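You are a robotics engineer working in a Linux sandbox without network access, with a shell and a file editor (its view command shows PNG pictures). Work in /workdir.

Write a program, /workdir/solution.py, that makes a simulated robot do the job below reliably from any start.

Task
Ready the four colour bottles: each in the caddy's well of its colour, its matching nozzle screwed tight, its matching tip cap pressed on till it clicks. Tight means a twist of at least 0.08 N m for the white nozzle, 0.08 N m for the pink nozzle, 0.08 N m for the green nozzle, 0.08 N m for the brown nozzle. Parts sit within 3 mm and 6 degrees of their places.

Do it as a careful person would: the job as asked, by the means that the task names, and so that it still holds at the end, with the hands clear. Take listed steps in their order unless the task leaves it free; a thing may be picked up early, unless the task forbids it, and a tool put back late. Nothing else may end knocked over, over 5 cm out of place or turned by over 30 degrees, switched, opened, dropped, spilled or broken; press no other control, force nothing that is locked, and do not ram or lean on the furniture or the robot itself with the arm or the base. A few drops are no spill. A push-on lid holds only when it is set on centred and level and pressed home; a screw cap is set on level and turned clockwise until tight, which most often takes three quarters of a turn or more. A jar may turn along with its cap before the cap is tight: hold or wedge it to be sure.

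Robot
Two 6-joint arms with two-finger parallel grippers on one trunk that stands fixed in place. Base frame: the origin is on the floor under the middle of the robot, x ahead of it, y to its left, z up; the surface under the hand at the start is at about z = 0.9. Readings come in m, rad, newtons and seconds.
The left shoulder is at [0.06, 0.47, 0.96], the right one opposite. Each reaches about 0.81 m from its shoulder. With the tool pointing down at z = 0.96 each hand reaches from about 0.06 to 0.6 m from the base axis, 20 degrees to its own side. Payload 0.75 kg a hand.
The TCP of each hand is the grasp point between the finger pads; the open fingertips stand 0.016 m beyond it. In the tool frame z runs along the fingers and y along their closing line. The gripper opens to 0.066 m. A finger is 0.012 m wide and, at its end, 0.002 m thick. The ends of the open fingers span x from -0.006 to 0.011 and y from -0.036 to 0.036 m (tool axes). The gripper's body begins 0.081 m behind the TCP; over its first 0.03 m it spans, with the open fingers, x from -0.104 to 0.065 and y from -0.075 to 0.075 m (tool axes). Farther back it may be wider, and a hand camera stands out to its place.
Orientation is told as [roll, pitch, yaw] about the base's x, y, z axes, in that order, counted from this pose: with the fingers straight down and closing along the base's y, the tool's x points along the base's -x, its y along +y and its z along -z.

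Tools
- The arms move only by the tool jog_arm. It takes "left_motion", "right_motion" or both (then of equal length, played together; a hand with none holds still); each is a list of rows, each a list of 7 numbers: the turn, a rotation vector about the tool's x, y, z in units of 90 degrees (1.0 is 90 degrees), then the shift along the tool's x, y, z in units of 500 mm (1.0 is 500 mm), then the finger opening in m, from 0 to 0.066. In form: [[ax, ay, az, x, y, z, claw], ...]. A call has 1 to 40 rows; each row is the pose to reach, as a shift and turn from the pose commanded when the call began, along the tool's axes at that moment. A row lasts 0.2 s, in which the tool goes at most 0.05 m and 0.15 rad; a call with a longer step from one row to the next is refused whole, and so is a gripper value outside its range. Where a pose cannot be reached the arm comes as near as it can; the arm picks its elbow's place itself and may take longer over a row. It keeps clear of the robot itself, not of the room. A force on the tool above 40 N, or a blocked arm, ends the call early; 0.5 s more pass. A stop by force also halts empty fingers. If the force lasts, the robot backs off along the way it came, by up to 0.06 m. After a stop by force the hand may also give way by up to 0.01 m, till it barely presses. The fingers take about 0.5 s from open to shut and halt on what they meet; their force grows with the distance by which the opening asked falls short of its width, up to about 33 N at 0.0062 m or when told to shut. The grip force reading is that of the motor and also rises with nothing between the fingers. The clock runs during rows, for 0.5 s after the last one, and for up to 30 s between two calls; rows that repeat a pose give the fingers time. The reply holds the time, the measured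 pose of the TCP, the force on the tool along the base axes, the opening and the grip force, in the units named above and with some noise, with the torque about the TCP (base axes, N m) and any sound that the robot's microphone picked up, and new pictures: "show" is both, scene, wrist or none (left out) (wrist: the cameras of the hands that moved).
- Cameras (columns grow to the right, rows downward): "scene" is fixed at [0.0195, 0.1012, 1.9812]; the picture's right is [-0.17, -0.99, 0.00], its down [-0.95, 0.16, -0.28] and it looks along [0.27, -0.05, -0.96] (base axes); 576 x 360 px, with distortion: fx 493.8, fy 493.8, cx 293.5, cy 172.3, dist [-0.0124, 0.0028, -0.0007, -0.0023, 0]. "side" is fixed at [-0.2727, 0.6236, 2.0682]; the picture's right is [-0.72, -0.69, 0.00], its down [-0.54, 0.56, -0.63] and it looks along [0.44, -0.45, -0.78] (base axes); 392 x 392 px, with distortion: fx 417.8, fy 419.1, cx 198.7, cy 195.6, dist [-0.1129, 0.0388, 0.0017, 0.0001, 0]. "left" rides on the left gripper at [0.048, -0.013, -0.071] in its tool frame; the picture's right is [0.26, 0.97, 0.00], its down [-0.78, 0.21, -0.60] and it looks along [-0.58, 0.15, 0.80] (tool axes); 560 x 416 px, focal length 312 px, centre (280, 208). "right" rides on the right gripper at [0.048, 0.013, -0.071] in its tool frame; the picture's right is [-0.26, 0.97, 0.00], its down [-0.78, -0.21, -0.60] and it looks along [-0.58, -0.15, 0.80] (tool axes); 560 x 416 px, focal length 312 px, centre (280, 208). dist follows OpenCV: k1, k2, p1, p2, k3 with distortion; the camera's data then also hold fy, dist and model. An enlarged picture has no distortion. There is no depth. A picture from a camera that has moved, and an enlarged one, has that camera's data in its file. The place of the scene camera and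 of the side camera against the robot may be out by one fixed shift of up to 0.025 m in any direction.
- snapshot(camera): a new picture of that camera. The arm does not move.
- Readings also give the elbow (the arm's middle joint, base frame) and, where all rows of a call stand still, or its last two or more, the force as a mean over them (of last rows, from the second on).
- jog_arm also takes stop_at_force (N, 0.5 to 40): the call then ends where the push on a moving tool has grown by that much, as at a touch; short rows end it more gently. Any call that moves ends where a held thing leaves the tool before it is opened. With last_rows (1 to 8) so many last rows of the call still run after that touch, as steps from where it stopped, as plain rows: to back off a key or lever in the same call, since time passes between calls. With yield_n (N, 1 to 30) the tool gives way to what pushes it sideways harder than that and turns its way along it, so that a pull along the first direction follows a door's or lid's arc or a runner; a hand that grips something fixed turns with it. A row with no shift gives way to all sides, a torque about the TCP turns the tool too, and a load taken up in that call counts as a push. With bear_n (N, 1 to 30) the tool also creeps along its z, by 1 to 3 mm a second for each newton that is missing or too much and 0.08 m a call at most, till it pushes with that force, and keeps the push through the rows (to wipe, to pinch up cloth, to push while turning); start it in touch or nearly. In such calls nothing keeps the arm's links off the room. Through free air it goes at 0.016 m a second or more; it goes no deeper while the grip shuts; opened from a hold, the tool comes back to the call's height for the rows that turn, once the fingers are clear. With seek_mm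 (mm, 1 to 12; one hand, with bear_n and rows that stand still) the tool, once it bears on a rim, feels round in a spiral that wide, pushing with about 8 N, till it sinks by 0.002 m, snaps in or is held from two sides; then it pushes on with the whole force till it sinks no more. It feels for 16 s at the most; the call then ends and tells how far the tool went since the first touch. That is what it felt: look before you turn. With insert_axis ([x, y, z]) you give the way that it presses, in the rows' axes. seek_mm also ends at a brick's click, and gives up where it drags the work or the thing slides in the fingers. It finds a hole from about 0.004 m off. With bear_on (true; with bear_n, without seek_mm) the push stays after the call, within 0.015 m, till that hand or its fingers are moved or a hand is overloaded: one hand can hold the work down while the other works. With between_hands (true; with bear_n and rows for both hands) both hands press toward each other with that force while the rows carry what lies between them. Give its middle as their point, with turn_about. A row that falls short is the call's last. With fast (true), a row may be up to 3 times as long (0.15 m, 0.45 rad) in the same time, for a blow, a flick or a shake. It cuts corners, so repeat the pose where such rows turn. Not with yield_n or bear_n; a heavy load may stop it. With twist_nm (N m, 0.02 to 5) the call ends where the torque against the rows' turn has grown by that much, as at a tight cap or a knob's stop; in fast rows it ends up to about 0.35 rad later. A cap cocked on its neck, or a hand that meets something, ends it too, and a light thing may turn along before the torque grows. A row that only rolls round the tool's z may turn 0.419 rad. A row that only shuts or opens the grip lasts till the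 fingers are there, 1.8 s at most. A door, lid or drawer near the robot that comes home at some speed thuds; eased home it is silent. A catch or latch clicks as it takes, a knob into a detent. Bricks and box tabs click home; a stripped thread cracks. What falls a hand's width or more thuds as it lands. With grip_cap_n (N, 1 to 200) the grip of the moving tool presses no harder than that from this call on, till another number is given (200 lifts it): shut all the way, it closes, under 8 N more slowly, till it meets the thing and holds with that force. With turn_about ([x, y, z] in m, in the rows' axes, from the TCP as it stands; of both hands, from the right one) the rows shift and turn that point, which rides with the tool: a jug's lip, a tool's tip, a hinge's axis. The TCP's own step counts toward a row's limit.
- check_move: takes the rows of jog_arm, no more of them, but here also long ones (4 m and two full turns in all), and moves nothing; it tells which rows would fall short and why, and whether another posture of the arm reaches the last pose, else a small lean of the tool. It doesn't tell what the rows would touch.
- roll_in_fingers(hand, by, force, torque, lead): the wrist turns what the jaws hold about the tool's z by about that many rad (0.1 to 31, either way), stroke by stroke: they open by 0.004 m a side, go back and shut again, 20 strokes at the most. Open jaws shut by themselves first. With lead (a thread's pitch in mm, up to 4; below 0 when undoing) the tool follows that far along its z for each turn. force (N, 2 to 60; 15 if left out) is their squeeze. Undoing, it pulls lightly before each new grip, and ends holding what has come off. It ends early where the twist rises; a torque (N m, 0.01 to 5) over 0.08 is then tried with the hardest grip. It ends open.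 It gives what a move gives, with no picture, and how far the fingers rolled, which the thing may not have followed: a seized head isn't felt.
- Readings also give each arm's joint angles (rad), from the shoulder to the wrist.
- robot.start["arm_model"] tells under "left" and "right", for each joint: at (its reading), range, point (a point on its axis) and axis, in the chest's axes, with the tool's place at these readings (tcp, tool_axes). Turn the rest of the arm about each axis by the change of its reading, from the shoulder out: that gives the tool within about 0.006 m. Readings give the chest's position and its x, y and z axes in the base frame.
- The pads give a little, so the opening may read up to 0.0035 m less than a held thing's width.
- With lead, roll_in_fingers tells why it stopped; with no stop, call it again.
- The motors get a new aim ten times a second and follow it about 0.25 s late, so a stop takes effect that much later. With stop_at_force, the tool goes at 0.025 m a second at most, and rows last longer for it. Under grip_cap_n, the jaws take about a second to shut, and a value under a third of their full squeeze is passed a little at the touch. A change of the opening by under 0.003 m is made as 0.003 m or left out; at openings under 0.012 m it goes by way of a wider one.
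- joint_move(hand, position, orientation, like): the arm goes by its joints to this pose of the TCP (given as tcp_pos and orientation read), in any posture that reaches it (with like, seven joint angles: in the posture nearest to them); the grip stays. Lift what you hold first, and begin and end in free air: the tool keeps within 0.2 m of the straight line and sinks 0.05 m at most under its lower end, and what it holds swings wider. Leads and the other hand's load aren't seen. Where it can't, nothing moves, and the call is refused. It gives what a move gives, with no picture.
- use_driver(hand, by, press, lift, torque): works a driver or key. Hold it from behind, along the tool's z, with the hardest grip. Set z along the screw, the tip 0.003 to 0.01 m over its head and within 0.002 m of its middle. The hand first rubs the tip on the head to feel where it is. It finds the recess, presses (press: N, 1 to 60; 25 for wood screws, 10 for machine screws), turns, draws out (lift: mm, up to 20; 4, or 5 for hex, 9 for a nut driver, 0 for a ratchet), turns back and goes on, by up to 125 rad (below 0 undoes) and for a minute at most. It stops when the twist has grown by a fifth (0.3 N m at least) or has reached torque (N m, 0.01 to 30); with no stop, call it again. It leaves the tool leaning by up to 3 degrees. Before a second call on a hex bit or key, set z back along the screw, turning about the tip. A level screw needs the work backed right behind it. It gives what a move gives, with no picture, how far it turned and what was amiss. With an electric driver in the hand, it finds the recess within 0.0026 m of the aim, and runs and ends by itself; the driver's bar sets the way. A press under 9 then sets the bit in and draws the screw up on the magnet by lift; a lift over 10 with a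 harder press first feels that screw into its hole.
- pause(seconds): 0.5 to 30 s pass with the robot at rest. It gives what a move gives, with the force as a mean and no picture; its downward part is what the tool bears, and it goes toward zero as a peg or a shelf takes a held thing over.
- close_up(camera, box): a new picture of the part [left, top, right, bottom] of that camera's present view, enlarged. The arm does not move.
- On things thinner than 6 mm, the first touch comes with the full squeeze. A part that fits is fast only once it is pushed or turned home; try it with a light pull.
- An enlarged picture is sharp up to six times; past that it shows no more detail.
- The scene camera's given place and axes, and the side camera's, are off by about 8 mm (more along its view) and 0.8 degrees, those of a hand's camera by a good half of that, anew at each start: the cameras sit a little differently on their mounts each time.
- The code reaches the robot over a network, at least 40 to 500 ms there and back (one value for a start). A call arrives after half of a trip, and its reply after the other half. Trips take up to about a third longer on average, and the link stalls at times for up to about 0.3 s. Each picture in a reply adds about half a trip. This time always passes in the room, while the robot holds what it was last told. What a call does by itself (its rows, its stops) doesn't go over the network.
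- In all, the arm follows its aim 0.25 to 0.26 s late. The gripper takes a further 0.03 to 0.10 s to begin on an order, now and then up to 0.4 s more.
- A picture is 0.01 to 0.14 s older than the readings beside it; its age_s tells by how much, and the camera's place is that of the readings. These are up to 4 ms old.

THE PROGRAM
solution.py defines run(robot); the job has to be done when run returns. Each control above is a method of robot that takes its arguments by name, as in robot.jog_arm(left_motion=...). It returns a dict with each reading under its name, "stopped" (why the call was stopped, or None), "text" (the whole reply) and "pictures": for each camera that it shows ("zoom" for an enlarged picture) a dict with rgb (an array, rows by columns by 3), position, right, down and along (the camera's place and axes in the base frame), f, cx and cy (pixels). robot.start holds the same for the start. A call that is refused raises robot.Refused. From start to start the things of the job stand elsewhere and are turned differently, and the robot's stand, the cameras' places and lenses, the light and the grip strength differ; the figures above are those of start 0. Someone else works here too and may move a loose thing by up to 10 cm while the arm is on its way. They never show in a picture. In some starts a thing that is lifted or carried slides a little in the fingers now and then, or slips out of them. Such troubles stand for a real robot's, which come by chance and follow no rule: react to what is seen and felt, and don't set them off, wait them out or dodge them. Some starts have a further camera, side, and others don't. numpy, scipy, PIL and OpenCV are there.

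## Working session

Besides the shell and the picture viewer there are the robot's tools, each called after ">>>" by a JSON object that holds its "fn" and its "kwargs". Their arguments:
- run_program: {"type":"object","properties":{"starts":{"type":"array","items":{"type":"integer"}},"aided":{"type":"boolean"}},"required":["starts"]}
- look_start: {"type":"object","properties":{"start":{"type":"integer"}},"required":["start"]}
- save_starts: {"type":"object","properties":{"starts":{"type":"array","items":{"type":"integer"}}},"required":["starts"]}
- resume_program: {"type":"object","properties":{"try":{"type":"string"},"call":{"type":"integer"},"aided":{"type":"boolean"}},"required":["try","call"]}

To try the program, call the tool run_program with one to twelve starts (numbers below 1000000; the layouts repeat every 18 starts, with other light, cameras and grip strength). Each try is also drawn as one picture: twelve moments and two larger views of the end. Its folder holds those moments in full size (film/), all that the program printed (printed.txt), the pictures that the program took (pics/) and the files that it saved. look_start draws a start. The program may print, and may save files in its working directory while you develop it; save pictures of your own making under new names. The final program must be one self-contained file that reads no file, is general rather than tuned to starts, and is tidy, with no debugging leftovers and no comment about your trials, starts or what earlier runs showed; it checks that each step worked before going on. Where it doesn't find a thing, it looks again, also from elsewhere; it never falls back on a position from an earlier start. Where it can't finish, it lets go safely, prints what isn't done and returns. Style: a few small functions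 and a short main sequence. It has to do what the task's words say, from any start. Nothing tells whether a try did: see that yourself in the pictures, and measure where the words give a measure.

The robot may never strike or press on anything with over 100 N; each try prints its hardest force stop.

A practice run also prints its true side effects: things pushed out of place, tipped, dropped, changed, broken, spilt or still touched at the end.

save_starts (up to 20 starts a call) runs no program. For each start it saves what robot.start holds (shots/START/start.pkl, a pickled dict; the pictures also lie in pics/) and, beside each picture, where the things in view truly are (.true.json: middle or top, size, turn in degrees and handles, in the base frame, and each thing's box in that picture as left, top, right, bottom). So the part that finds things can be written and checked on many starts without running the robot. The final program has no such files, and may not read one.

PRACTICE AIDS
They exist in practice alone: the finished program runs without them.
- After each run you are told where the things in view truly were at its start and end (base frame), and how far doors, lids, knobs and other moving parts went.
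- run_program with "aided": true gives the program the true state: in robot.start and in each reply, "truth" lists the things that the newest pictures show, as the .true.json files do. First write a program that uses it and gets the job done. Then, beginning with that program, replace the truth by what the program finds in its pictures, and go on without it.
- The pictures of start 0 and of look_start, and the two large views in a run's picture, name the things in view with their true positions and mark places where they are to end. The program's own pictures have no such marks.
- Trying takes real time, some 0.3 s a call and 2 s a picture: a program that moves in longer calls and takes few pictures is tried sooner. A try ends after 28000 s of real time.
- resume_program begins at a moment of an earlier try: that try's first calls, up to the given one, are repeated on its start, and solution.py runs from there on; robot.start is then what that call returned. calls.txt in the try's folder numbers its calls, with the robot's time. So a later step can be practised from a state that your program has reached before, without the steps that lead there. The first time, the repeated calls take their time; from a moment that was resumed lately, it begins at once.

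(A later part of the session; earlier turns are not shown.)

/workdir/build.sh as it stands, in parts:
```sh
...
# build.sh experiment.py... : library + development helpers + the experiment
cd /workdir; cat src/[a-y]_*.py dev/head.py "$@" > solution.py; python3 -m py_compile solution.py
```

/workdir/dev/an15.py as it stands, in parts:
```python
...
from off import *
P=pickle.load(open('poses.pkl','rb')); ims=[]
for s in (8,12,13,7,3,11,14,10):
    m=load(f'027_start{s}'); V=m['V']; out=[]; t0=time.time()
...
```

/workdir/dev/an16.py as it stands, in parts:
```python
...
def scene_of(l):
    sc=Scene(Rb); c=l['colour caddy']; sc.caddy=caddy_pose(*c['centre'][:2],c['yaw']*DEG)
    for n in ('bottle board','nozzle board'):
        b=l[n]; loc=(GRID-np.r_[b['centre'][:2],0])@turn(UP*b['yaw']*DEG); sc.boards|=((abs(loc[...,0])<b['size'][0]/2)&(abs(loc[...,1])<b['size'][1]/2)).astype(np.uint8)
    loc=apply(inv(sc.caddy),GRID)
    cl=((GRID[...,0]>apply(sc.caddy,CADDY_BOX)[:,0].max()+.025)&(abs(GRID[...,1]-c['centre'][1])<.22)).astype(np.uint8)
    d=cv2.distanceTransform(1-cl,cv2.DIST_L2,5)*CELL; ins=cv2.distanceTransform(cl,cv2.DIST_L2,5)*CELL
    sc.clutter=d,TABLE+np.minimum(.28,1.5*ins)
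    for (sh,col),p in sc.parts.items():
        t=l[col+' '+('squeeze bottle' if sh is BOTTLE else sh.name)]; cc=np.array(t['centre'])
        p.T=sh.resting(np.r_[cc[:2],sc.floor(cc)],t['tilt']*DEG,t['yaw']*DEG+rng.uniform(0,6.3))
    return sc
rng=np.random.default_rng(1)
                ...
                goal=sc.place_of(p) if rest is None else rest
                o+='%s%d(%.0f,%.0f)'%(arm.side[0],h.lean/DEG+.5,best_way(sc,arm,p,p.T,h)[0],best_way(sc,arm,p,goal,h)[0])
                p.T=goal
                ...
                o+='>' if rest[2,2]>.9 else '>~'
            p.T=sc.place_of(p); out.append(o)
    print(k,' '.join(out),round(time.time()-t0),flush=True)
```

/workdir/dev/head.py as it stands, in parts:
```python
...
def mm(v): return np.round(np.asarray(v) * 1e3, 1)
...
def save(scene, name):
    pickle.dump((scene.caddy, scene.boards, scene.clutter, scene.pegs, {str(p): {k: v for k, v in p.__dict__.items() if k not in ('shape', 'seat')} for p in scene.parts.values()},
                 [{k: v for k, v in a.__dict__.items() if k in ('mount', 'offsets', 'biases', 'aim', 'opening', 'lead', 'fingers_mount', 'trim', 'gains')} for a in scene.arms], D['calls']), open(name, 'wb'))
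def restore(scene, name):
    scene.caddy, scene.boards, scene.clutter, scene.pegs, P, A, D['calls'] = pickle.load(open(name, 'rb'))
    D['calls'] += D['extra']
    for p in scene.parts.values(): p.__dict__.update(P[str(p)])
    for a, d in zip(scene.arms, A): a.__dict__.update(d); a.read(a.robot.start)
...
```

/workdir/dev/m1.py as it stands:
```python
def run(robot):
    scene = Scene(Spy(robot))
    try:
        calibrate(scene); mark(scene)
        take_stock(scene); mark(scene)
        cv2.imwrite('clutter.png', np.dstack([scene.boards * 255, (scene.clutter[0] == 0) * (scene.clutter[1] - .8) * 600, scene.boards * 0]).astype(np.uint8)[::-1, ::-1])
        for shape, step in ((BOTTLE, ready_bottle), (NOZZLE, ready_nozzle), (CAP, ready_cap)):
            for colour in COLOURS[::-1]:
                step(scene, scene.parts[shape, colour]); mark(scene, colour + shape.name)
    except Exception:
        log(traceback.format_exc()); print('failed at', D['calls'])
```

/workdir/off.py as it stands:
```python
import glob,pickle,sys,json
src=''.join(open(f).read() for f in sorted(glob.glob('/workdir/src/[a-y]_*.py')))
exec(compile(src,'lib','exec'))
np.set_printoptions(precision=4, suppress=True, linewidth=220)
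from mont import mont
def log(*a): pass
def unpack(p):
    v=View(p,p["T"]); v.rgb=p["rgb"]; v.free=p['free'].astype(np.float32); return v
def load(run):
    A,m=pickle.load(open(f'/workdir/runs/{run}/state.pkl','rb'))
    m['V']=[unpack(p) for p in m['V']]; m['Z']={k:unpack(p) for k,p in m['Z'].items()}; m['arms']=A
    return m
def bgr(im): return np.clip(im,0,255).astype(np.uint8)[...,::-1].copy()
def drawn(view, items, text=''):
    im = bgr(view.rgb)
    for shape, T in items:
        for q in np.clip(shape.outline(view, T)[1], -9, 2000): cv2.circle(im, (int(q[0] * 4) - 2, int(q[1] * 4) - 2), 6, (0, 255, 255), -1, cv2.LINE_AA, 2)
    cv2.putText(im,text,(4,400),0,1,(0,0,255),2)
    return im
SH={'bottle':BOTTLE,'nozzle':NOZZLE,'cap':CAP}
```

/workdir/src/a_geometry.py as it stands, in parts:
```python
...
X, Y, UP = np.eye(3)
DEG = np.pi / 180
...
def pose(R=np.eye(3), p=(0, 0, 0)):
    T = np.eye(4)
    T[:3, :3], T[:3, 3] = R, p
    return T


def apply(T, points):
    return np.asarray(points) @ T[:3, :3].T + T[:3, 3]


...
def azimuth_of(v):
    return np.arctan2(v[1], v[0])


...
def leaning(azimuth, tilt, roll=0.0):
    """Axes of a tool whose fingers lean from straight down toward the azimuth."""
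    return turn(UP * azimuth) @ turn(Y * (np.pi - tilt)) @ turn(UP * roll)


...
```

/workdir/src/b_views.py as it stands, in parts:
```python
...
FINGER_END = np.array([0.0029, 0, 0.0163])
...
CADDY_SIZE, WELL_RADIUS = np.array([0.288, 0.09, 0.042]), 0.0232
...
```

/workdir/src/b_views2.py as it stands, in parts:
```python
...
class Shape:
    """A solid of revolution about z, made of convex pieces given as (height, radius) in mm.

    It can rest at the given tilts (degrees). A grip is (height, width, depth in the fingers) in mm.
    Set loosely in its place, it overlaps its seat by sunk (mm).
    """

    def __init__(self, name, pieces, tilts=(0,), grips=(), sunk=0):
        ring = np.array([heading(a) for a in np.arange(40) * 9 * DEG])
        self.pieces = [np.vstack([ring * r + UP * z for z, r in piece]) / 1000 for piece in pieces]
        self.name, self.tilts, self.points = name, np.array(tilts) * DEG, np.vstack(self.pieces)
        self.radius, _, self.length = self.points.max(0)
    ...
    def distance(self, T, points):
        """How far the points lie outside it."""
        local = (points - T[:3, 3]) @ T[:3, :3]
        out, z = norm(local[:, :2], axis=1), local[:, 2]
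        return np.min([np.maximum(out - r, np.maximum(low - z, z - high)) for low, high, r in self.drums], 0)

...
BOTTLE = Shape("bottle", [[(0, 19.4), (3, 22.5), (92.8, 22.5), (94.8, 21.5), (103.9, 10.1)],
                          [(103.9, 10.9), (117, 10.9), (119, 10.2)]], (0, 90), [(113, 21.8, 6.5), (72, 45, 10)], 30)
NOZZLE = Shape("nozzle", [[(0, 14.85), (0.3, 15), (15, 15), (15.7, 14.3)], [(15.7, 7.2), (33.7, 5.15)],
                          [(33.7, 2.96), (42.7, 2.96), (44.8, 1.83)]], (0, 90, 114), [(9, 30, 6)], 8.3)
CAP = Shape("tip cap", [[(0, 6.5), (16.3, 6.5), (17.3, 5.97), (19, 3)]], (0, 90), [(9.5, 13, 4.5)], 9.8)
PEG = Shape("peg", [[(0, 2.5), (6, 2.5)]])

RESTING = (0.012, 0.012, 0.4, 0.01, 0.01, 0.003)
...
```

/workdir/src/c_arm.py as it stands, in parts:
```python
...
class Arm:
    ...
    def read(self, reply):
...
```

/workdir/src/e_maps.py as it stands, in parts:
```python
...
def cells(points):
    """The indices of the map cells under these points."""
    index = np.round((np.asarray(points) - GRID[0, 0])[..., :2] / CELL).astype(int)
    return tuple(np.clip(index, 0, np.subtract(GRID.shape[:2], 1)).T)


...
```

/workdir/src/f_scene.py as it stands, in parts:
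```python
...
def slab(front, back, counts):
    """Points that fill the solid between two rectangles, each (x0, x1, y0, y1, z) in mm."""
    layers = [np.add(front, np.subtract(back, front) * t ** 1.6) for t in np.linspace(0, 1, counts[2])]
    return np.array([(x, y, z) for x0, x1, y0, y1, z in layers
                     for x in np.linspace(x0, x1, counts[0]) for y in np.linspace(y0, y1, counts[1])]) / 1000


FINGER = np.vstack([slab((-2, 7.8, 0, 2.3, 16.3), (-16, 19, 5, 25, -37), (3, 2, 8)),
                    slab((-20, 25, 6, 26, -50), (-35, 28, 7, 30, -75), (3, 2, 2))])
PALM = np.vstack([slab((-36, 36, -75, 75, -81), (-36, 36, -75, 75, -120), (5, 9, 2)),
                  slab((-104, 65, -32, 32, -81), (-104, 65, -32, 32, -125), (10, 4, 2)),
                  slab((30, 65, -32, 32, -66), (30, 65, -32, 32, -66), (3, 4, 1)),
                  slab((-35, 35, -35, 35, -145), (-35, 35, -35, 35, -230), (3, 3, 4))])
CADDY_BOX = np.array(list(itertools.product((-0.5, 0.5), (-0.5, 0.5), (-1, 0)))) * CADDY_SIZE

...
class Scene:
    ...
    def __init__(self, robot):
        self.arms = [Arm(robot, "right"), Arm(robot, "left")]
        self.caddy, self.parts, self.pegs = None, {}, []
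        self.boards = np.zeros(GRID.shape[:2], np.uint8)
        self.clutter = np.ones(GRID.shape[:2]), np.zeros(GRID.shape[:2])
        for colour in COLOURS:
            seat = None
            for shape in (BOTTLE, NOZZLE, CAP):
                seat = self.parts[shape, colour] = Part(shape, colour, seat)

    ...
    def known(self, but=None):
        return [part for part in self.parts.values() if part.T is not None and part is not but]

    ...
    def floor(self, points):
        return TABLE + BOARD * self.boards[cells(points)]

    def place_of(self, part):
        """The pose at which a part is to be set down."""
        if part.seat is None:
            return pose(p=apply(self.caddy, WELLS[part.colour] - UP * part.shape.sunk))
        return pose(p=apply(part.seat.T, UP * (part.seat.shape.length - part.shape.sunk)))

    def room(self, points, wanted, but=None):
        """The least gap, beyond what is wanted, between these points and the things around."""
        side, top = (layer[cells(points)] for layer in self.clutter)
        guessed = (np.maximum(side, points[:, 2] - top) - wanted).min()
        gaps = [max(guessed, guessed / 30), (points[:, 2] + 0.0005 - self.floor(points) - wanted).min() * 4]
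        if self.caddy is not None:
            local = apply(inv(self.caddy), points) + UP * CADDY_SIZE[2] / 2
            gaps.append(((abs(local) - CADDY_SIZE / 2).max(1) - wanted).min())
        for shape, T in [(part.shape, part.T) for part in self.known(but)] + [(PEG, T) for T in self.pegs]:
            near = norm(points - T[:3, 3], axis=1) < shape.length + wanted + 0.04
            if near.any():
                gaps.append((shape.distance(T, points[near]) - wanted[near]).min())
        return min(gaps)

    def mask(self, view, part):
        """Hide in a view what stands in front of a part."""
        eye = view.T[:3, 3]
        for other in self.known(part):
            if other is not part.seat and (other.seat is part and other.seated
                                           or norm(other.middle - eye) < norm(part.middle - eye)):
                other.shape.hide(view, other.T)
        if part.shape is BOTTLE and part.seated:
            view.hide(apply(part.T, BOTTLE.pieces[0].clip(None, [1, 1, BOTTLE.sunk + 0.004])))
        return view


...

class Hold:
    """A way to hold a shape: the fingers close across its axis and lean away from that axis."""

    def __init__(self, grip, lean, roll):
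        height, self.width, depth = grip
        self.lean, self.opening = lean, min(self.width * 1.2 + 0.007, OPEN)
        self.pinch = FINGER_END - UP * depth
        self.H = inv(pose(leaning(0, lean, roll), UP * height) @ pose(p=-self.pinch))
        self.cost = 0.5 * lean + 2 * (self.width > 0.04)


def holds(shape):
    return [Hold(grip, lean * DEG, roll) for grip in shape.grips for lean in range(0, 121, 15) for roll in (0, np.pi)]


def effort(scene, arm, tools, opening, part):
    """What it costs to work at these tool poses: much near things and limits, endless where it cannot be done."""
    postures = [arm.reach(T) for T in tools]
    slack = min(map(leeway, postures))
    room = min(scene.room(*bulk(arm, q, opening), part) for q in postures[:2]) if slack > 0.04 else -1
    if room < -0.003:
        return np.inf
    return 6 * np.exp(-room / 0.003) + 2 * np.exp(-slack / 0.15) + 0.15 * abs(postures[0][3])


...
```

View /workdir/v/m.png

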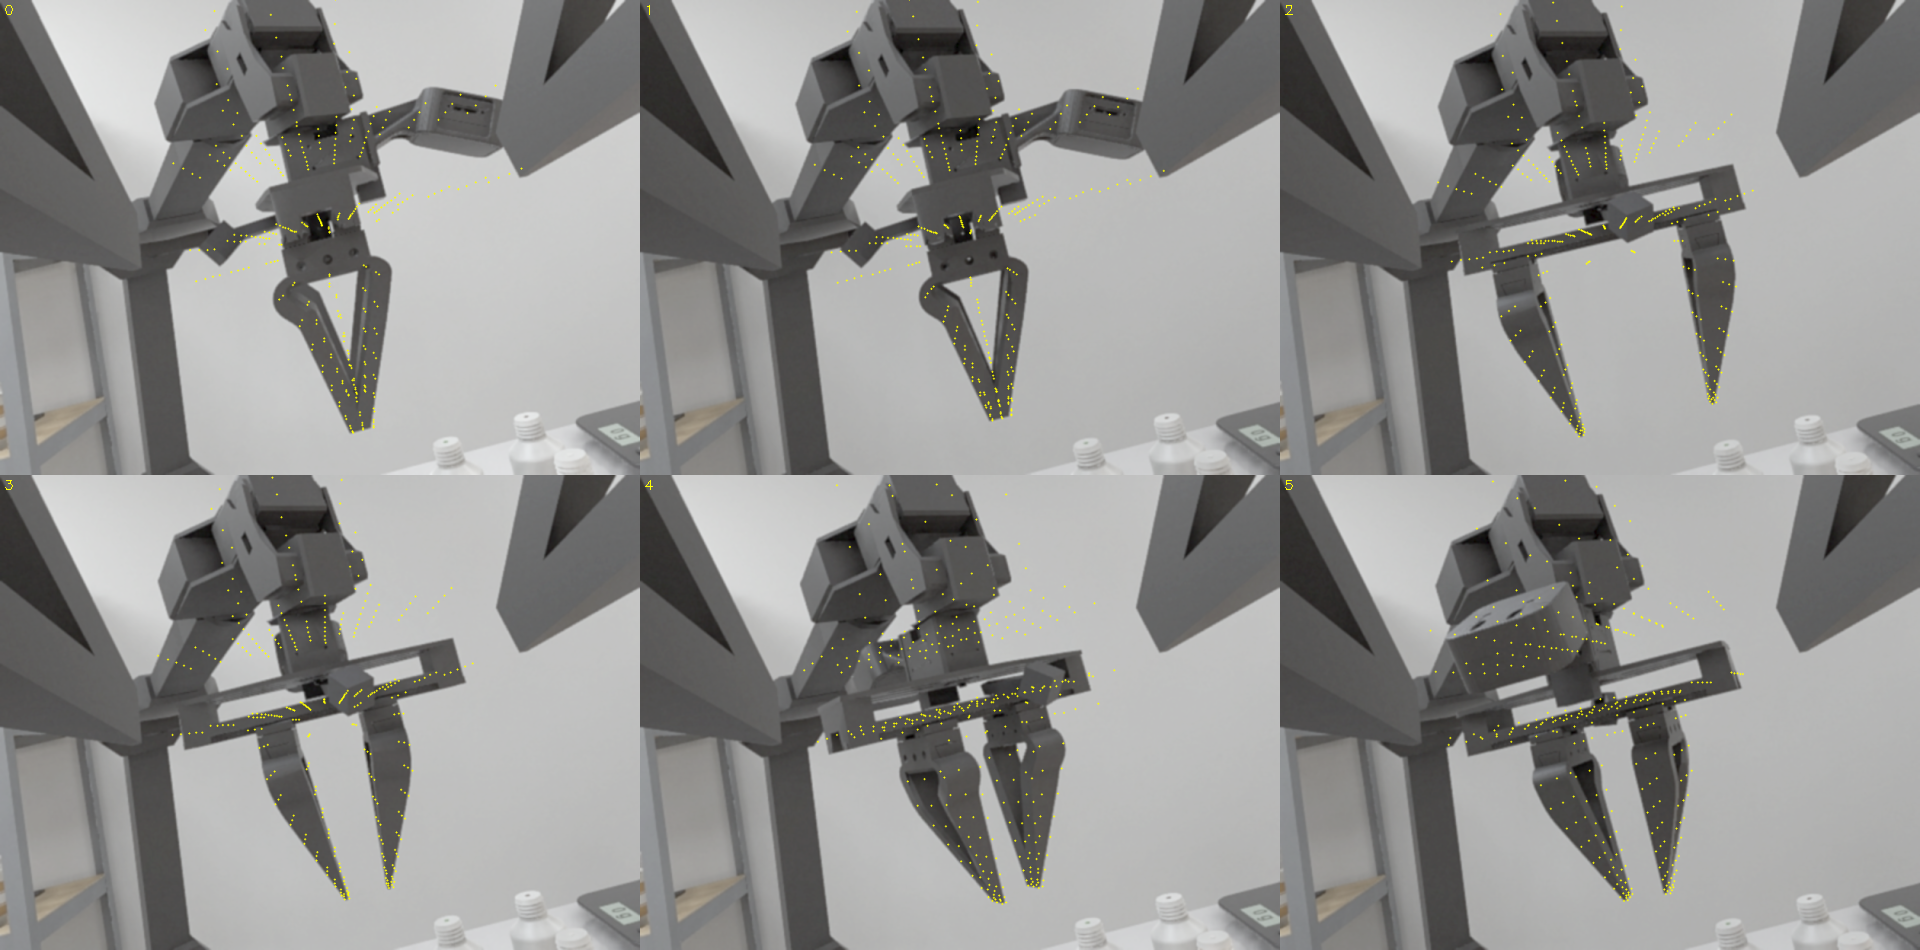

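```bash
cd /workdir && python3 - <<'E'
p='src/f_scene.py'; s=open(p).read()
a=s.index('FINGER = np.vstack'); b=s.index('CADDY_BOX')
s=s[:a]+'''FINGER = np.vstack([slab((-2, 7.8, 0, 2.3, 16.3), (-16, 19, 5, 25, -37), (3, 2, 8)),
                    slab((-24, 28, 6, 26, -48), (-30, 22, 7, 28, -68), (3, 2, 2))])
PALM = np.vstack([slab((-27, 24, -75, 75, -78), (-27, 24, -75, 75, -105), (4, 9, 2)),
                  slab((40, 65, -26, 26, -74), (40, 65, -26, 26, -97), (2, 4, 2)),
                  slab((-106, -70, -24, 24, -86), (-112, -40, -24, 24, -128), (4, 4, 3)),
                  slab((-30, 24, -24, 24, -125), (-35, 35, -35, 35, -230), (3, 3, 5))])
'''+s[b:]
a=s.index('class Hold'); b=s.index('def effort')
s=s[:a]+'''class Hold:
    """A way to hold a shape: the fingers close across its axis and lean away from that axis."""

    def __init__(self, grip, lean, roll, rank=0):
        height, self.width, depth, self.opening = grip
        self.H = inv(pose(leaning(0, lean, roll), UP * height) @ pose(p=UP * depth - FINGER_END))
        self.lean, self.cost = lean, 0.5 * lean + 2.5 * rank


def holds(shape):
    return [Hold(grip, lean * DEG, roll, rank) for rank, grip in enumerate(shape.grips)
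            for lean in range(0, 121, 15) for roll in (0, np.pi)]


'''+s[b:]
a=s.index('    def room'); b=s.index('    def mask')
s=s[:a]+'''    def room(self, points, wanted, but=None):
        """The least gap, beyond what is wanted, between these points and the things around.

        Overlaps count for little with things whose bounds are only guessed or that would harmlessly roll aside.
        """
        side, top = (layer[cells(points)] for layer in self.clutter)
        soft = [(np.maximum(side, points[:, 2] - top) - wanted).min() / 1]
        hard = [(points[:, 2] + 0.0005 - self.floor(points) - wanted).min() * 4]
        if self.caddy is not None:
            local = apply(inv(self.caddy), points) + UP * CADDY_SIZE[2] / 2
            hard.append(((abs(local) - CADDY_SIZE / 2).max(1) - wanted).min())
        for part in self.known(but):
            near = norm(points - part.T[:3, 3], axis=1) < part.shape.length + wanted + 0.04
            if near.any():
                gap = (part.shape.distance(part.T, points[near]) - wanted[near]).min()
                (hard if part.seated or part.shape is BOTTLE else soft).append(gap)
        return min(*hard, max(min(soft), 0.0028 * np.tanh(min(soft) / 0.01)))

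'''.replace(" / 1]","]")+s[b:]
s=s.replace("self.caddy, self.parts, self.pegs = None, {}, []","self.caddy, self.parts = None, {}")
open(p,'w').write(s)
p='src/b_views2.py'; s=open(p).read()
s=s.replace("A grip is (height, width, depth in the fingers) in mm.","A grip is (height, width, depth in the fingers, opening) in mm.")
s=s.replace("(0, 90), [(113, 21.8, 6.5), (72, 45, 10)], 30)","\n               (0, 90), [(113, 21.8, 6.5, 34), (72, 45, 10, 60)], 30)").replace("(0, 90, 114), [(9, 30, 6)], 8.3)","\n               (0, 90, 114), [(9, 30, 6, 42), (9, 30, 5, 36)], 8.3)").replace("(0, 90), [(9.5, 13, 4.5)], 9.8)","\n            (0, 90), [(9.5, 13, 4.5, 22), (9.5, 13, 3, 18)], 9.8)").replace(", \n",",\n")
s=s.replace('PEG = Shape("peg", [[(0, 2.5), (6, 2.5)]])\n','')
open(p,'w').write(s)
p='dev/head.py'; s=open(p).read()
s=s.replace("scene.clutter, scene.pegs, {","scene.clutter, None, {").replace("scene.clutter, scene.pegs, P,","scene.clutter, _, P,")
open(p,'w').write(s)
p='dev/an16.py'; s=open(p).read()
s=s.replace("        b=l[n];","        if n not in l: continue\n        b=l[n];")
s=s.replace("t['yaw']*DEG+rng.uniform(0,6.3))","azimuth_of(P[k,t['name']][:3,2]) if (k,t['name']) in P else rng.uniform(0,6.3))")
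s=s.replace("rng=np","P=pickle.load(open('poses.pkl','rb'))\nrng=np").replace("p.T=sc.place_of(p); out.append(o)","p.T=sc.place_of(p); p.seated=True; out.append(o)")
s=s.replace("o+='%s%d(%.0f,%.0f)'%(arm.side[0],","o+='%s%d(%.0f,%.0f)'%(arm.side[0] if h.cost<2.4 else arm.side[0].upper(),")
open(p,'w').write(s)
E
(python3 dev/an16.py 3 7 8 10 11 12 13 14 4 > v/a.txt 2>&1 & python3 dev/an16.py 5 6 1 2 9 15 16 17 14 > v/b.txt 2>&1; wait); cat v/a.txt v/b.txt
```

```text
3 bb:l75(0,1) gb:l60(0,0) pb:l45(0,0) wb:l30(0,0) bn:r0(0,0) gn:r60(0,1) pn:r75(0,1) wn:r30(1,1) bt:r90(0,2) gt:r90(0,2) pt:r90(0,2) wt:r90(0,2) 19
7 bb:l15(0,0) gb:l15(0,0) pb:l30(0,0) wb:l30(0,0) bn:r45(1,0) gn:r30(1,0) pn:r45(0,1) wn:r0(0,0) bt:r75(2,2) gt:r90(0,2) pt:r90(0,2) wt:r0(0,1) 20
8 bb:l60(0,0) gb:l45(0,0) pb:l45(0,0) wb:l30(0,0) bn:r0(0,0) gn:r45(0,1) pn:r60(0,1) wn:r45(1,2) bt:r90(0,2) gt:r90(0,2) pt:r90(0,2) wt:r90(0,2) 16
10 bb:l60(0,0) gb:l45(0,0) pb:l30(0,0) wb:l30(0,0) bn:r0(0,1) gn:r60(0,1) pn:r30(0,1) wn:r60(1,1) bt:r90(0,2) gt:r90(2,2) pt:r90(0,2) wt:r90(0,2) 17
11 bb:l30(0,0) gb:l15(0,0) pb:l15(0,0) wb:l0(0,0) bn:r15(0,1) gn:r45(0,1) pn:r60(0,1) wn:r0(0,0)>l15(0,0) bt:r30(0,1) gt:r90(0,2) pt:l90(0,2) wt:l45(0,2) 25
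12 bb:l60(0,0) gb:l45(0,0) pb:l45(0,0) wb:l30(0,0) bn:r15(0,1) gn:r75(0,1) pn:r60(0,1) wn:r15(0,0)>l30(1,0) bt:r90(0,2) gt:r90(0,2) pt:l90(1,2) wt:r15(0,0)>l30(0,1) 26
13 bb:l30(0,0) gb:l15(0,0) pb:l15(0,0) wb:l15(0,0) bn:r15(0,0) gn:r75(0,1) pn:r75(0,2) wn:FAIL bt:r90(0,2) gt:r90(0,2) pt:r75(1,1) wt:R60(1,12) 62
14 bb:l60(0,0) gb:l45(0,0) pb:l30(0,0) wb:l15(0,0) bn:r0(0,0) gn:r75(0,1) pn:r60(6,1) wn:r45(0,1) bt:r90(0,2) gt:r75(0,2) pt:r90(1,2) wt:r90(0,2) 23
4 bb:l15(0,0) gb:l15(0,0) pb:l0(0,0) wb:l0(0,0) bn:r15(0,1) gn:r45(0,1) pn:r75(0,3) wn:r0(0,0)>l45(1,1) bt:r75(1,1) gt:r90(0,2) pt:r75(1,2) wt:l45(0,2) 24
5 bb:l60(0,1) gb:l45(0,0) pb:l30(0,0) wb:l30(0,0) bn:r15(0,0) gn:r60(0,1) pn:r60(0,1) wn:r45(1,1) bt:r90(0,2) gt:r90(0,2) pt:l90(0,2) wt:r90(0,2) 17
6 bb:l60(0,0) gb:l45(0,0) pb:l45(0,0) wb:l30(0,0) bn:r15(0,0) gn:r75(1,1) pn:r75(0,1) wn:r30(1,1)>~l30(0,0) bt:r90(0,2) gt:r90(0,2) pt:r90(0,2) wt:r90(0,2) 21
1 bb:l45(0,0) gb:l30(0,0) pb:l15(0,0) wb:l15(0,0) bn:r15(0,0) gn:l75(0,1) pn:r90(1,2) wn:r45(1,2) bt:r90(0,2) gt:r75(1,2) pt:r105(1,1)>~l90(1,2) wt:r90(0,2) 21
2 bb:l0(0,0) gb:l0(0,0) pb:l15(0,0) wb:l30(0,0) bn:r0(0,0)>l45(1,1) gn:l60(1,1) pn:r60(0,1) wn:r15(0,0) bt:r90(0,2) gt:r90(0,2) pt:r90(0,2) wt:r90(0,2) 27
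9 bb:l60(0,0) gb:l45(0,0) pb:l30(0,0) wb:l15(0,0) bn:r0(0,0) gn:r120(7,0)>~l45(0,1) pn:r60(0,1) wn:r30(1,1) bt:r90(0,2) gt:r90(0,2) pt:r90(0,2) wt:r90(0,2) 33
15 bb:l30(0,0) gb:l15(0,0) pb:l0(0,0) wb:l0(0,0) bn:r30(1,0) gn:r60(0,1) pn:r75(0,2) wn:r0(0,0)>l30(1,0) bt:r90(0,2) gt:r90(0,2) pt:l60(3,2) wt:r75(1,4) 23
16 bb:l45(0,0) gb:l30(0,0) pb:l15(0,0) wb:l15(0,0) bn:r0(0,0) gn:r45(0,1) pn:r60(0,1) wn:r45(1,3) bt:r15(0,1) gt:r75(1,2) pt:r90(0,2) wt:r45(0,2) 18
17 bb:l45(0,0) gb:l30(0,0) pb:l15(0,0) wb:l0(0,0) bn:r15(0,0) gn:l75(0,1) pn:r60(1,1) wn:r0(0,0)>l0(0,0) bt:r15(0,1) gt:r90(0,2) pt:r90(0,2) wt:r90(0,2) 26
14 bb:l60(0,0) gb:l45(0,0) pb:l30(0,0) wb:l15(0,0) bn:r0(0,0) gn:r75(0,1) pn:r60(6,1) wn:r45(0,1) bt:r90(0,2) gt:r75(0,2) pt:r90(1,2) wt:r90(0,2) 24
```

```bash
cd /workdir && ls && wc -l src/*.py dev/head.py dev/m1.py && cat build.sh && cat src/a_geometry.py
```

```text
__pycache__
build.sh
dev
layouts.pkl
mont.py
off.py
old
pics
plot.py
poses.pkl
reach.py
runs
shots
solution.py
src
start0
tools_truth.py
v
  150 src/a_geometry.py
  223 src/b_views.py
  152 src/b_views2.py
  142 src/c_arm.py
   72 src/e_maps.py
  244 src/f_scene.py
  195 src/g_calib.py
  179 src/h_job.py
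   80 dev/head.py
   11 dev/m1.py
 1448 total
#!/bin/bash
# build.sh experiment.py... : library + development helpers + the experiment
cd /workdir; cat src/[a-y]_*.py dev/head.py "$@" > solution.py; python3 -m py_compile solution.py
"""Ready four colour bottles: bottles into the caddy, nozzles screwed tight, tip caps clicked on.

Each hand is first calibrated on its own fingers and on the caddy. Things are found by fitting
their shapes to the pictures of the hand cameras, and are looked at again before and after each step.
Lengths are in m, angles in rad, poses are 4 x 4 matrices in the base frame.
"""
import itertools

import cv2
import numpy as np
from numpy.linalg import inv, norm
from scipy.optimize import least_squares
from scipy.spatial.transform import Rotation

X, Y, UP = np.eye(3)
DEG = np.pi / 180
COLOURS = ("white", "pink", "green", "brown")
TABLE = 0.9


class Trouble(Exception):
    """A step did not work out."""


# ---------------------------------------------------------------- geometry

def unit(v):
    return np.asarray(v, float) / norm(v, axis=-1, keepdims=True)


def turn(vector):
    return cv2.Rodrigues(np.asarray(vector, float))[0]


def rotvec(R):
    return Rotation.from_matrix(R).as_rotvec()


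def pose(R=np.eye(3), p=(0, 0, 0)):
    T = np.eye(4)
    T[:3, :3], T[:3, 3] = R, p
    return T


def apply(T, points):
    return np.asarray(points) @ T[:3, :3].T + T[:3, 3]


def shifted(T, by):
    return pose(T[:3, :3], T[:3, 3] + by)


def nudged(T, step):
    """T turned by step[:3] about its own origin and shifted by step[3:]."""
    return pose(turn(step[:3]) @ T[:3, :3], T[:3, 3] + step[3:])


def between(A, B):
    """The step that nudges A into B."""
    return np.r_[rotvec(B[:3, :3] @ A[:3, :3].T), B[:3, 3] - A[:3, 3]]


def line(A, B, step, arc):
    """Poses from A (left out) to B, no farther apart than this step and arc."""
    way = between(A, B)
    count = int(max(norm(way[:3]) / arc, norm(way[3:]) / step)) + 1
    return [nudged(A, way * k / count) for k in range(1, count + 1)]


def angle(a, b):
    return np.arccos(np.clip(unit(a) @ unit(b), -1, 1))


def heading(azimuth):
    return np.array([np.cos(azimuth), np.sin(azimuth), 0])


def azimuth_of(v):
    return np.arctan2(v[1], v[0])


def frame(axis, p=(0, 0, 0)):
    """A pose whose z is the given axis."""
    z = unit(axis)
    x = unit(np.cross(Y if abs(z[1]) < 0.9 else X, z))
    return pose(np.stack([x, np.cross(z, x), z], 1), p)


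def leaning(azimuth, tilt, roll=0.0):
    """Axes of a tool whose fingers lean from straight down toward the azimuth."""
    return turn(UP * azimuth) @ turn(Y * (np.pi - tilt)) @ turn(UP * roll)


# ---------------------------------------------------------------- kinematics

UPPER_ARM, FOREARM, HAND = np.array([0.0596, 0, 0.3]), 0.3, 0.1997
LOWEST = np.array([-1.9, -1.815, 0.35, -3.054, 0.15, -3.054])
HIGHEST = np.array([1.9, 1.221, 3.106, 3.054, 2.199, 3.054])
STIFFNESS = np.array([43, 250, 235, 67, 80, 16])


def forward(shoulder, q, links=False):
    """The tool's pose at these joint angles; with links, also the elbow and the wrist."""
    upper = turn(UP * q[0]) @ turn(Y * q[1])
    fore = upper @ turn(Y * q[2])
    R = fore @ turn(UP * q[3]) @ turn(Y * q[4]) @ turn(UP * q[5])
    elbow = shoulder + upper @ UPPER_ARM
    wrist = elbow + fore[:, 2] * FOREARM
    T = pose(R, wrist + R[:, 2] * HAND)
    return (T, elbow, wrist) if links else T


def inverse(shoulder, T):
    """Joint angles for a pose, with the wrist bent forward; None if it is too far."""
    wrist = T[:3, 3] - T[:3, 2] * HAND - shoulder
    upper, crank = norm(UPPER_ARM), np.arctan2(UPPER_ARM[0], UPPER_ARM[2])
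    bend = (wrist @ wrist - upper ** 2 - FOREARM ** 2) / (2 * upper * FOREARM)
    if abs(bend) > 1:
        return None
    bend, swing = np.arccos(bend), np.arctan2(wrist[1], wrist[0])
    lift = (np.arctan2(norm(wrist[:2]), wrist[2]) - crank
            - np.arctan2(FOREARM * np.sin(bend), upper + FOREARM * np.cos(bend)))
    M = (turn(UP * swing) @ turn(Y * (lift + bend + crank))).T @ T[:3, :3]
    return np.array([swing, lift, bend + crank, np.arctan2(M[1, 2], M[0, 2]),
                     np.arccos(np.clip(M[2, 2], -1, 1)), np.arctan2(M[2, 1], -M[2, 0])])


def leeway(q):
    """How far the joints stay from their limits and from a straight elbow or wrist."""
    return -1.0 if q is None else min((q - LOWEST).min(), (HIGHEST - q).min())


def sag(shoulder, q):
    """How far the soft joints hang below their command under the arm's own weight."""
    T, elbow, wrist = forward(shoulder, q, links=True)
    ahead = heading(q[0])
    hand = (T[:3, :3] @ [-0.01, 0, 0.08]) * 0.7
    at_elbow = (wrist - elbow) * 1.075 + hand
    at_shoulder = (elbow - shoulder) * 2.0 + at_elbow
    torque = 9.81 * np.cross(hand, -UP)
    roll = unit(wrist - elbow)
    pitch = turn(roll * q[3]) @ np.cross(UP, ahead)
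    return np.array([0, 0.030 * at_shoulder @ ahead, 0.034 * at_elbow @ ahead,
                     0.015 * torque @ roll, 0.012 * torque @ pitch, 0])


def windup(shoulder, q, force):
    """How far the commands must lead the soft joints for the tool to push with this force."""
    slopes = [forward(shoulder, q + step)[:3, 3] - forward(shoulder, q)[:3, 3] for step in np.eye(6) * 1e-4]
    return np.dot(slopes, force) * 1e4 / STIFFNESS
```

```bash
cd /workdir && cat src/b_views.py
```

```text
# ---------------------------------------------------------------- pictures and edge fitting

def camera_pose(picture):
    axes = np.stack([picture["right"], picture["down"], picture["along"]], 1)
    return pose(Rotation.from_matrix(axes).as_matrix(), picture["position"])


class View:
    """A picture, the pose of its camera, and the pixels that no finger hides."""

    def __init__(self, picture, T, gains=1.0):
        self.image = cv2.GaussianBlur(np.asarray(picture["rgb"] * gains, np.float32), (0, 0), 0.7)
        self.f, self.centre, self.T = picture["f"], np.array([picture["cx"], picture["cy"]]), T
        self.free = np.ones(self.image.shape[:2], np.float32)
        self.free[:2] = self.free[-2:] = self.free[:, :2] = self.free[:, -2:] = 0

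    def project(self, points, T=None):
        T = self.T if T is None else T
        local = (np.asarray(points) - T[:3, 3]) @ T[:3, :3]
        return self.centre + self.f * local[..., :2] / np.maximum(local[..., 2:], 0.005)

    def hit(self, pixel, height):
        """Where the ray through a pixel meets the level plane at this height."""
        ray = self.T[:3, :3] @ np.r_[(np.asarray(pixel) - self.centre) / self.f, 1]
        return self.T[:3, 3] + ray * (height - self.T[2, 3]) / min(ray[2], -1e-6)

    def hide(self, points):
        """Mark what lies behind the hull of these points as hidden."""
        hull = cv2.convexHull(np.clip(self.project(points), -2e4, 2e4).astype(np.int32))
        cv2.fillConvexPoly(self.free, hull, 0)
        cv2.polylines(self.free, [hull], True, 0, int(3 + self.f / 200))

    def sees(self, pixels):
        return sample(self.free, pixels) > 0.99

    def normals(self, points, tangents, T=None):
        pixels = self.project(points, T)
        along = unit(self.project(points + 1e-5 * tangents, T) - pixels + 1e-12)
        return pixels, along[:, ::-1] * [-1, 1]

    def edges(self, pixels, normals, reach):
        """The likeliest colour edge across each outline point: its pixel and its strength."""
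        steps = np.arange(-reach - 1, reach + 1.01, 0.5)
        profile = sample(self.image, pixels[:, None] + steps[:, None] * normals[:, None])
        slope, steps = norm(profile[:, 2:] - profile[:, :-2], axis=-1), steps[1:-1]
        before, here, after = slope[:, :-2], slope[:, 1:-1], slope[:, 2:]
        score = np.sqrt(here) * (here >= before) * (here >= after) * np.exp(-0.5 * (steps[1:-1] / reach) ** 2)
        best = np.arange(len(pixels)), score.argmax(1)
        a, b, c = before[best], here[best], after[best]
        offset = steps[1:-1][best[1]] + 0.5 * np.clip(0.5 * (a - c) / np.minimum(a - 2 * b + c, -1e-6), -1, 1)
        found = pixels + offset[:, None] * normals
        return found, b * (score[best] > 0) * self.sees(found)


def sample(image, pixels):
    """The image's values at pixel positions; zero outside it."""
    flat = np.asarray(pixels, np.float32).reshape(-1, 2) - 0.5
    grid = np.resize(flat, (-(-len(flat) // 512), 512, 2))
    values = cv2.remap(image, grid, None, cv2.INTER_LINEAR).reshape(-1, *image.shape[2:])
    return values[:len(flat)].reshape(*np.shape(pixels)[:-1], *image.shape[2:])


def tones(rgb):
    """Brightness, red against green, and green against blue; the light only shifts these."""
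    logs = np.log(np.asarray(rgb, np.float32) + 8)
    return logs @ np.array([[0.17, 2, 0], [0.17, -2, 1.5], [0.17, 0, -1.5]], np.float32)


def grey_gains(views):
    """Factors for red, green and blue that make the table in these views grey."""
    pixels = np.vstack([view.image[::4, ::4].reshape(-1, 3) for view in views])
    light, a, b = tones(pixels).T
    table = pixels[(light > np.median(light)) & (np.hypot(a, b) < 0.35) & (pixels.max(1) < 245)]
    return np.median(table.mean(1, keepdims=True) / table, 0) if len(table) else np.ones(3)


def solve(residuals, size, scale):
    return least_squares(residuals, np.zeros(size), loss="cauchy", f_scale=scale, x_scale=0.01, max_nfev=8).x


class Trace:
    """Outline points of a shape, and the edges found for them in one view."""

    def __init__(self, view, points, pixels, normals, reach, weakest=4):
        found, strength = view.edges(pixels, normals, reach)
        keep = strength > weakest
        self.view, self.shown = view, int(view.sees(pixels).sum())
        self.points, self.found, self.normals = points[keep], found[keep], normals[keep]

    def misses(self, T, camera=None):
        """Distances in pixels between those edges and the shape at pose T."""
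        return ((self.view.project(apply(T, self.points), camera) - self.found) * self.normals).sum(1)


def trace_edges(view, T, points, tangents, reach, camera=None, weakest=4):
    return Trace(view, points, *view.normals(apply(T, points), tangents @ T[:3, :3].T, camera), reach, weakest)


# ---------------------------------------------------------------- the fingers

FINGER_END = np.array([0.0029, 0, 0.0163])


def finger_edges(opening):
    """Points and directions, in the tool frame, of the straight edges at the ends of both fingers."""
    lines = (([0.0049, 0.0023, 0], [0.2103, 0.4236, -1], np.linspace(0.001, 0.022, 12)),
             ([-0.0049, 0, 0], [-0.3494, 0.097, -1], np.linspace(0.001, 0.04, 16)),
             ([-0.0049, 0, 0], [1, 0, 0], np.linspace(0.0015, 0.0085, 8)))
    points = np.vstack([FINGER_END + Y * opening / 2 + a + np.outer(t, d) for a, d, t in lines])
    tangents = np.vstack([np.tile(d, (len(t), 1)) for a, d, t in lines])
    return np.vstack([points, points * [1, -1, 1]]), np.vstack([tangents, tangents * [1, -1, 1]])


BLADE = np.array([(-4.9, 0, 0), (4.9, 0, 0), (-4.9, 2.3, 0), (4.9, 2.3, 0),
                  (-31, 7.3, -75), (-31, 11.5, -75), (16, 4.8, -53), (16, 24.7, -53)]) / 1000
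KNUCKLE = np.array([(18 + 6.7 * np.cos(a), y, -64.7 + 6.7 * np.sin(a)) for a in np.arange(7) * 30 * DEG
                    for y in (7.7, 25.7)] + [(x, y, -96) for x in (-20, 25) for y in (9, 25.7)]) / 1000


def finger(block, opening, side):
    return (FINGER_END + Y * opening / 2 + block) * [1, side, 1]


def hide_fingers(view, tool, opening):
    for side, block in itertools.product((1, -1), (BLADE, KNUCKLE)):
        view.hide(apply(tool, finger(block, opening, side)))


def fit_mount(mount, shots):
    """The camera's true pose in the tool frame from (view, opening) pairs, and the share of edges that fit."""
    view, opening = shots[0]
    points, tangents = finger_edges(opening)
    across = 5 * view.normals(points, tangents, mount)[1]
    shifts = np.array(list(itertools.product(np.arange(-0.018, 0.0181, 0.0015), repeat=3)))
    pixels, grey = view.project(points - shifts[:, None], mount), view.image.max(2)
    sides = sample(grey, pixels + across), sample(grey, pixels - across)
    contrast = np.clip(abs(sides[0] - sides[1]), 0, 60) * (np.minimum(*sides) < 80)
    step = np.r_[0, 0, 0, shifts[(contrast.sum(1) - 5e5 * (shifts ** 2).sum(1)).argmax()]]
    for reach in (8, 5, 3, 2):
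        traces = [trace_edges(v, np.eye(4), *finger_edges(w), reach, nudged(mount, step), 15) for v, w in shots]

        def misses(x):
            return np.concatenate([t.misses(np.eye(4), nudged(mount, step + x)) for t in traces])

        step = step + solve(lambda x: np.r_[misses(x), 30 * (step + x)], 6, reach / 4)
    return nudged(mount, step), (abs(misses(np.zeros(6))) < 0.7).sum() / len(points) / len(shots)


# ---------------------------------------------------------------- the caddy

CADDY_SIZE, WELL_RADIUS = np.array([0.288, 0.09, 0.042]), 0.0232
WELLS = {colour: np.array([(k - 1.5) * 0.068, 0.0072, 0]) for k, colour in enumerate(COLOURS)}
LABEL_SIZE, LABEL_SHIFT = (0.048, 0.017), -0.0395 * Y
LABEL_RGB = dict(white=(215, 208, 205), pink=(200, 95, 130), green=(100, 150, 80), brown=(88, 65, 56))


def rectangle(centre, width, depth, step):
    points, tangents = [], []
    for along, out, length, gap in ((X, Y, width, depth), (Y, X, depth, width)):
        count = round(length / step)
        for t, side in itertools.product((np.arange(count) + 0.5) / count - 0.5, (0.5, -0.5)):
            points.append(centre + along * t * length + out * side * gap)
            tangents.append(along)
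    return np.array(points), np.array(tangents)


def caddy_edges():
    """Points and directions of the edges on the caddy's top, whose middle is the origin."""
    ring = np.array([heading(a) for a in np.arange(24) * 15 * DEG])
    lines = [rectangle(np.zeros(3), *CADDY_SIZE[:2], 0.0075)]
    for well in WELLS.values():
        lines += [(well + WELL_RADIUS * ring - 0.002 * UP, np.cross(UP, ring)),
                  rectangle(well + LABEL_SHIFT, *LABEL_SIZE, 0.004)]
    return [np.vstack(part) for part in zip(*lines)]


def caddy_spots():
    """Points on the caddy's top and the tones expected there."""
    spots = [((x, y, 0), (178, 138, 90)) for x in np.linspace(-0.136, 0.136, 5) for y in (-0.03, 0.005, 0.036)]
    for colour, well in WELLS.items():
        spots += [(well + 0.012 * heading(a * DEG), (72, 52, 34)) for a in (30, 150, 270)]
        spots += [(well + LABEL_SHIFT + x * X, LABEL_RGB[colour]) for x in (-0.012, 0.012)]
    return np.array([s[0] for s in spots]), tones([s[1] for s in spots])


CADDY_EDGES, CADDY_SPOTS = caddy_edges(), caddy_spots()


def caddy_pose(x, y, yaw):
    return pose(turn(UP * yaw), (x, y, TABLE + CADDY_SIZE[2]))


def search_caddy(view, middle, span, yaws):
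    """The caddy's pose within span of middle at which the colours match best."""
    spots, expected = CADDY_SPOTS
    steps = np.arange(-span, span + 1e-6, 0.006)
    places = np.array([(middle[0] + x, middle[1] + y, 0) for x in steps for y in steps])
    image, best = tones(view.image), (None, -1.0)
    for yaw in yaws:
        pixels = view.project(places[:, None] + apply(caddy_pose(0, 0, yaw), spots))
        seen = view.sees(pixels)[..., None]
        count = seen.sum(1, keepdims=True) + 1e-6
        a, b = ((t - (t * seen).sum(1, keepdims=True) / count) * seen for t in (sample(image, pixels), expected))
        match = (a * b).sum((1, 2)) / np.sqrt((a * a).sum((1, 2)) * (b * b).sum((1, 2)) + 1e-6)
        match *= np.minimum(count.ravel() / (0.7 * len(spots)), 1)
        if match.max() > best[1]:
            best = caddy_pose(*places[match.argmax(), :2], yaw), match.max()
    return best[0]


def trace_caddy(view, caddy):
    """Let the caddy's edges settle on a view from a rough pose; returns the edges that fit, or None, and its pose."""
    settled = caddy
    for reach in (10, 7, 5, 3, 2, 1.5):
        trace = trace_edges(view, settled, *CADDY_EDGES, reach)
        if len(trace.points) < 60:
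            return None, caddy
        settled = nudged(settled, solve(lambda x: trace.misses(nudged(settled, x)), 6, reach / 4))
    good = abs(trace.misses(settled)) < 0.6
    trace.points, trace.found, trace.normals = trace.points[good], trace.found[good], trace.normals[good]
    return trace if good.sum() > max(120, 0.62 * trace.shown) else None, caddy
```

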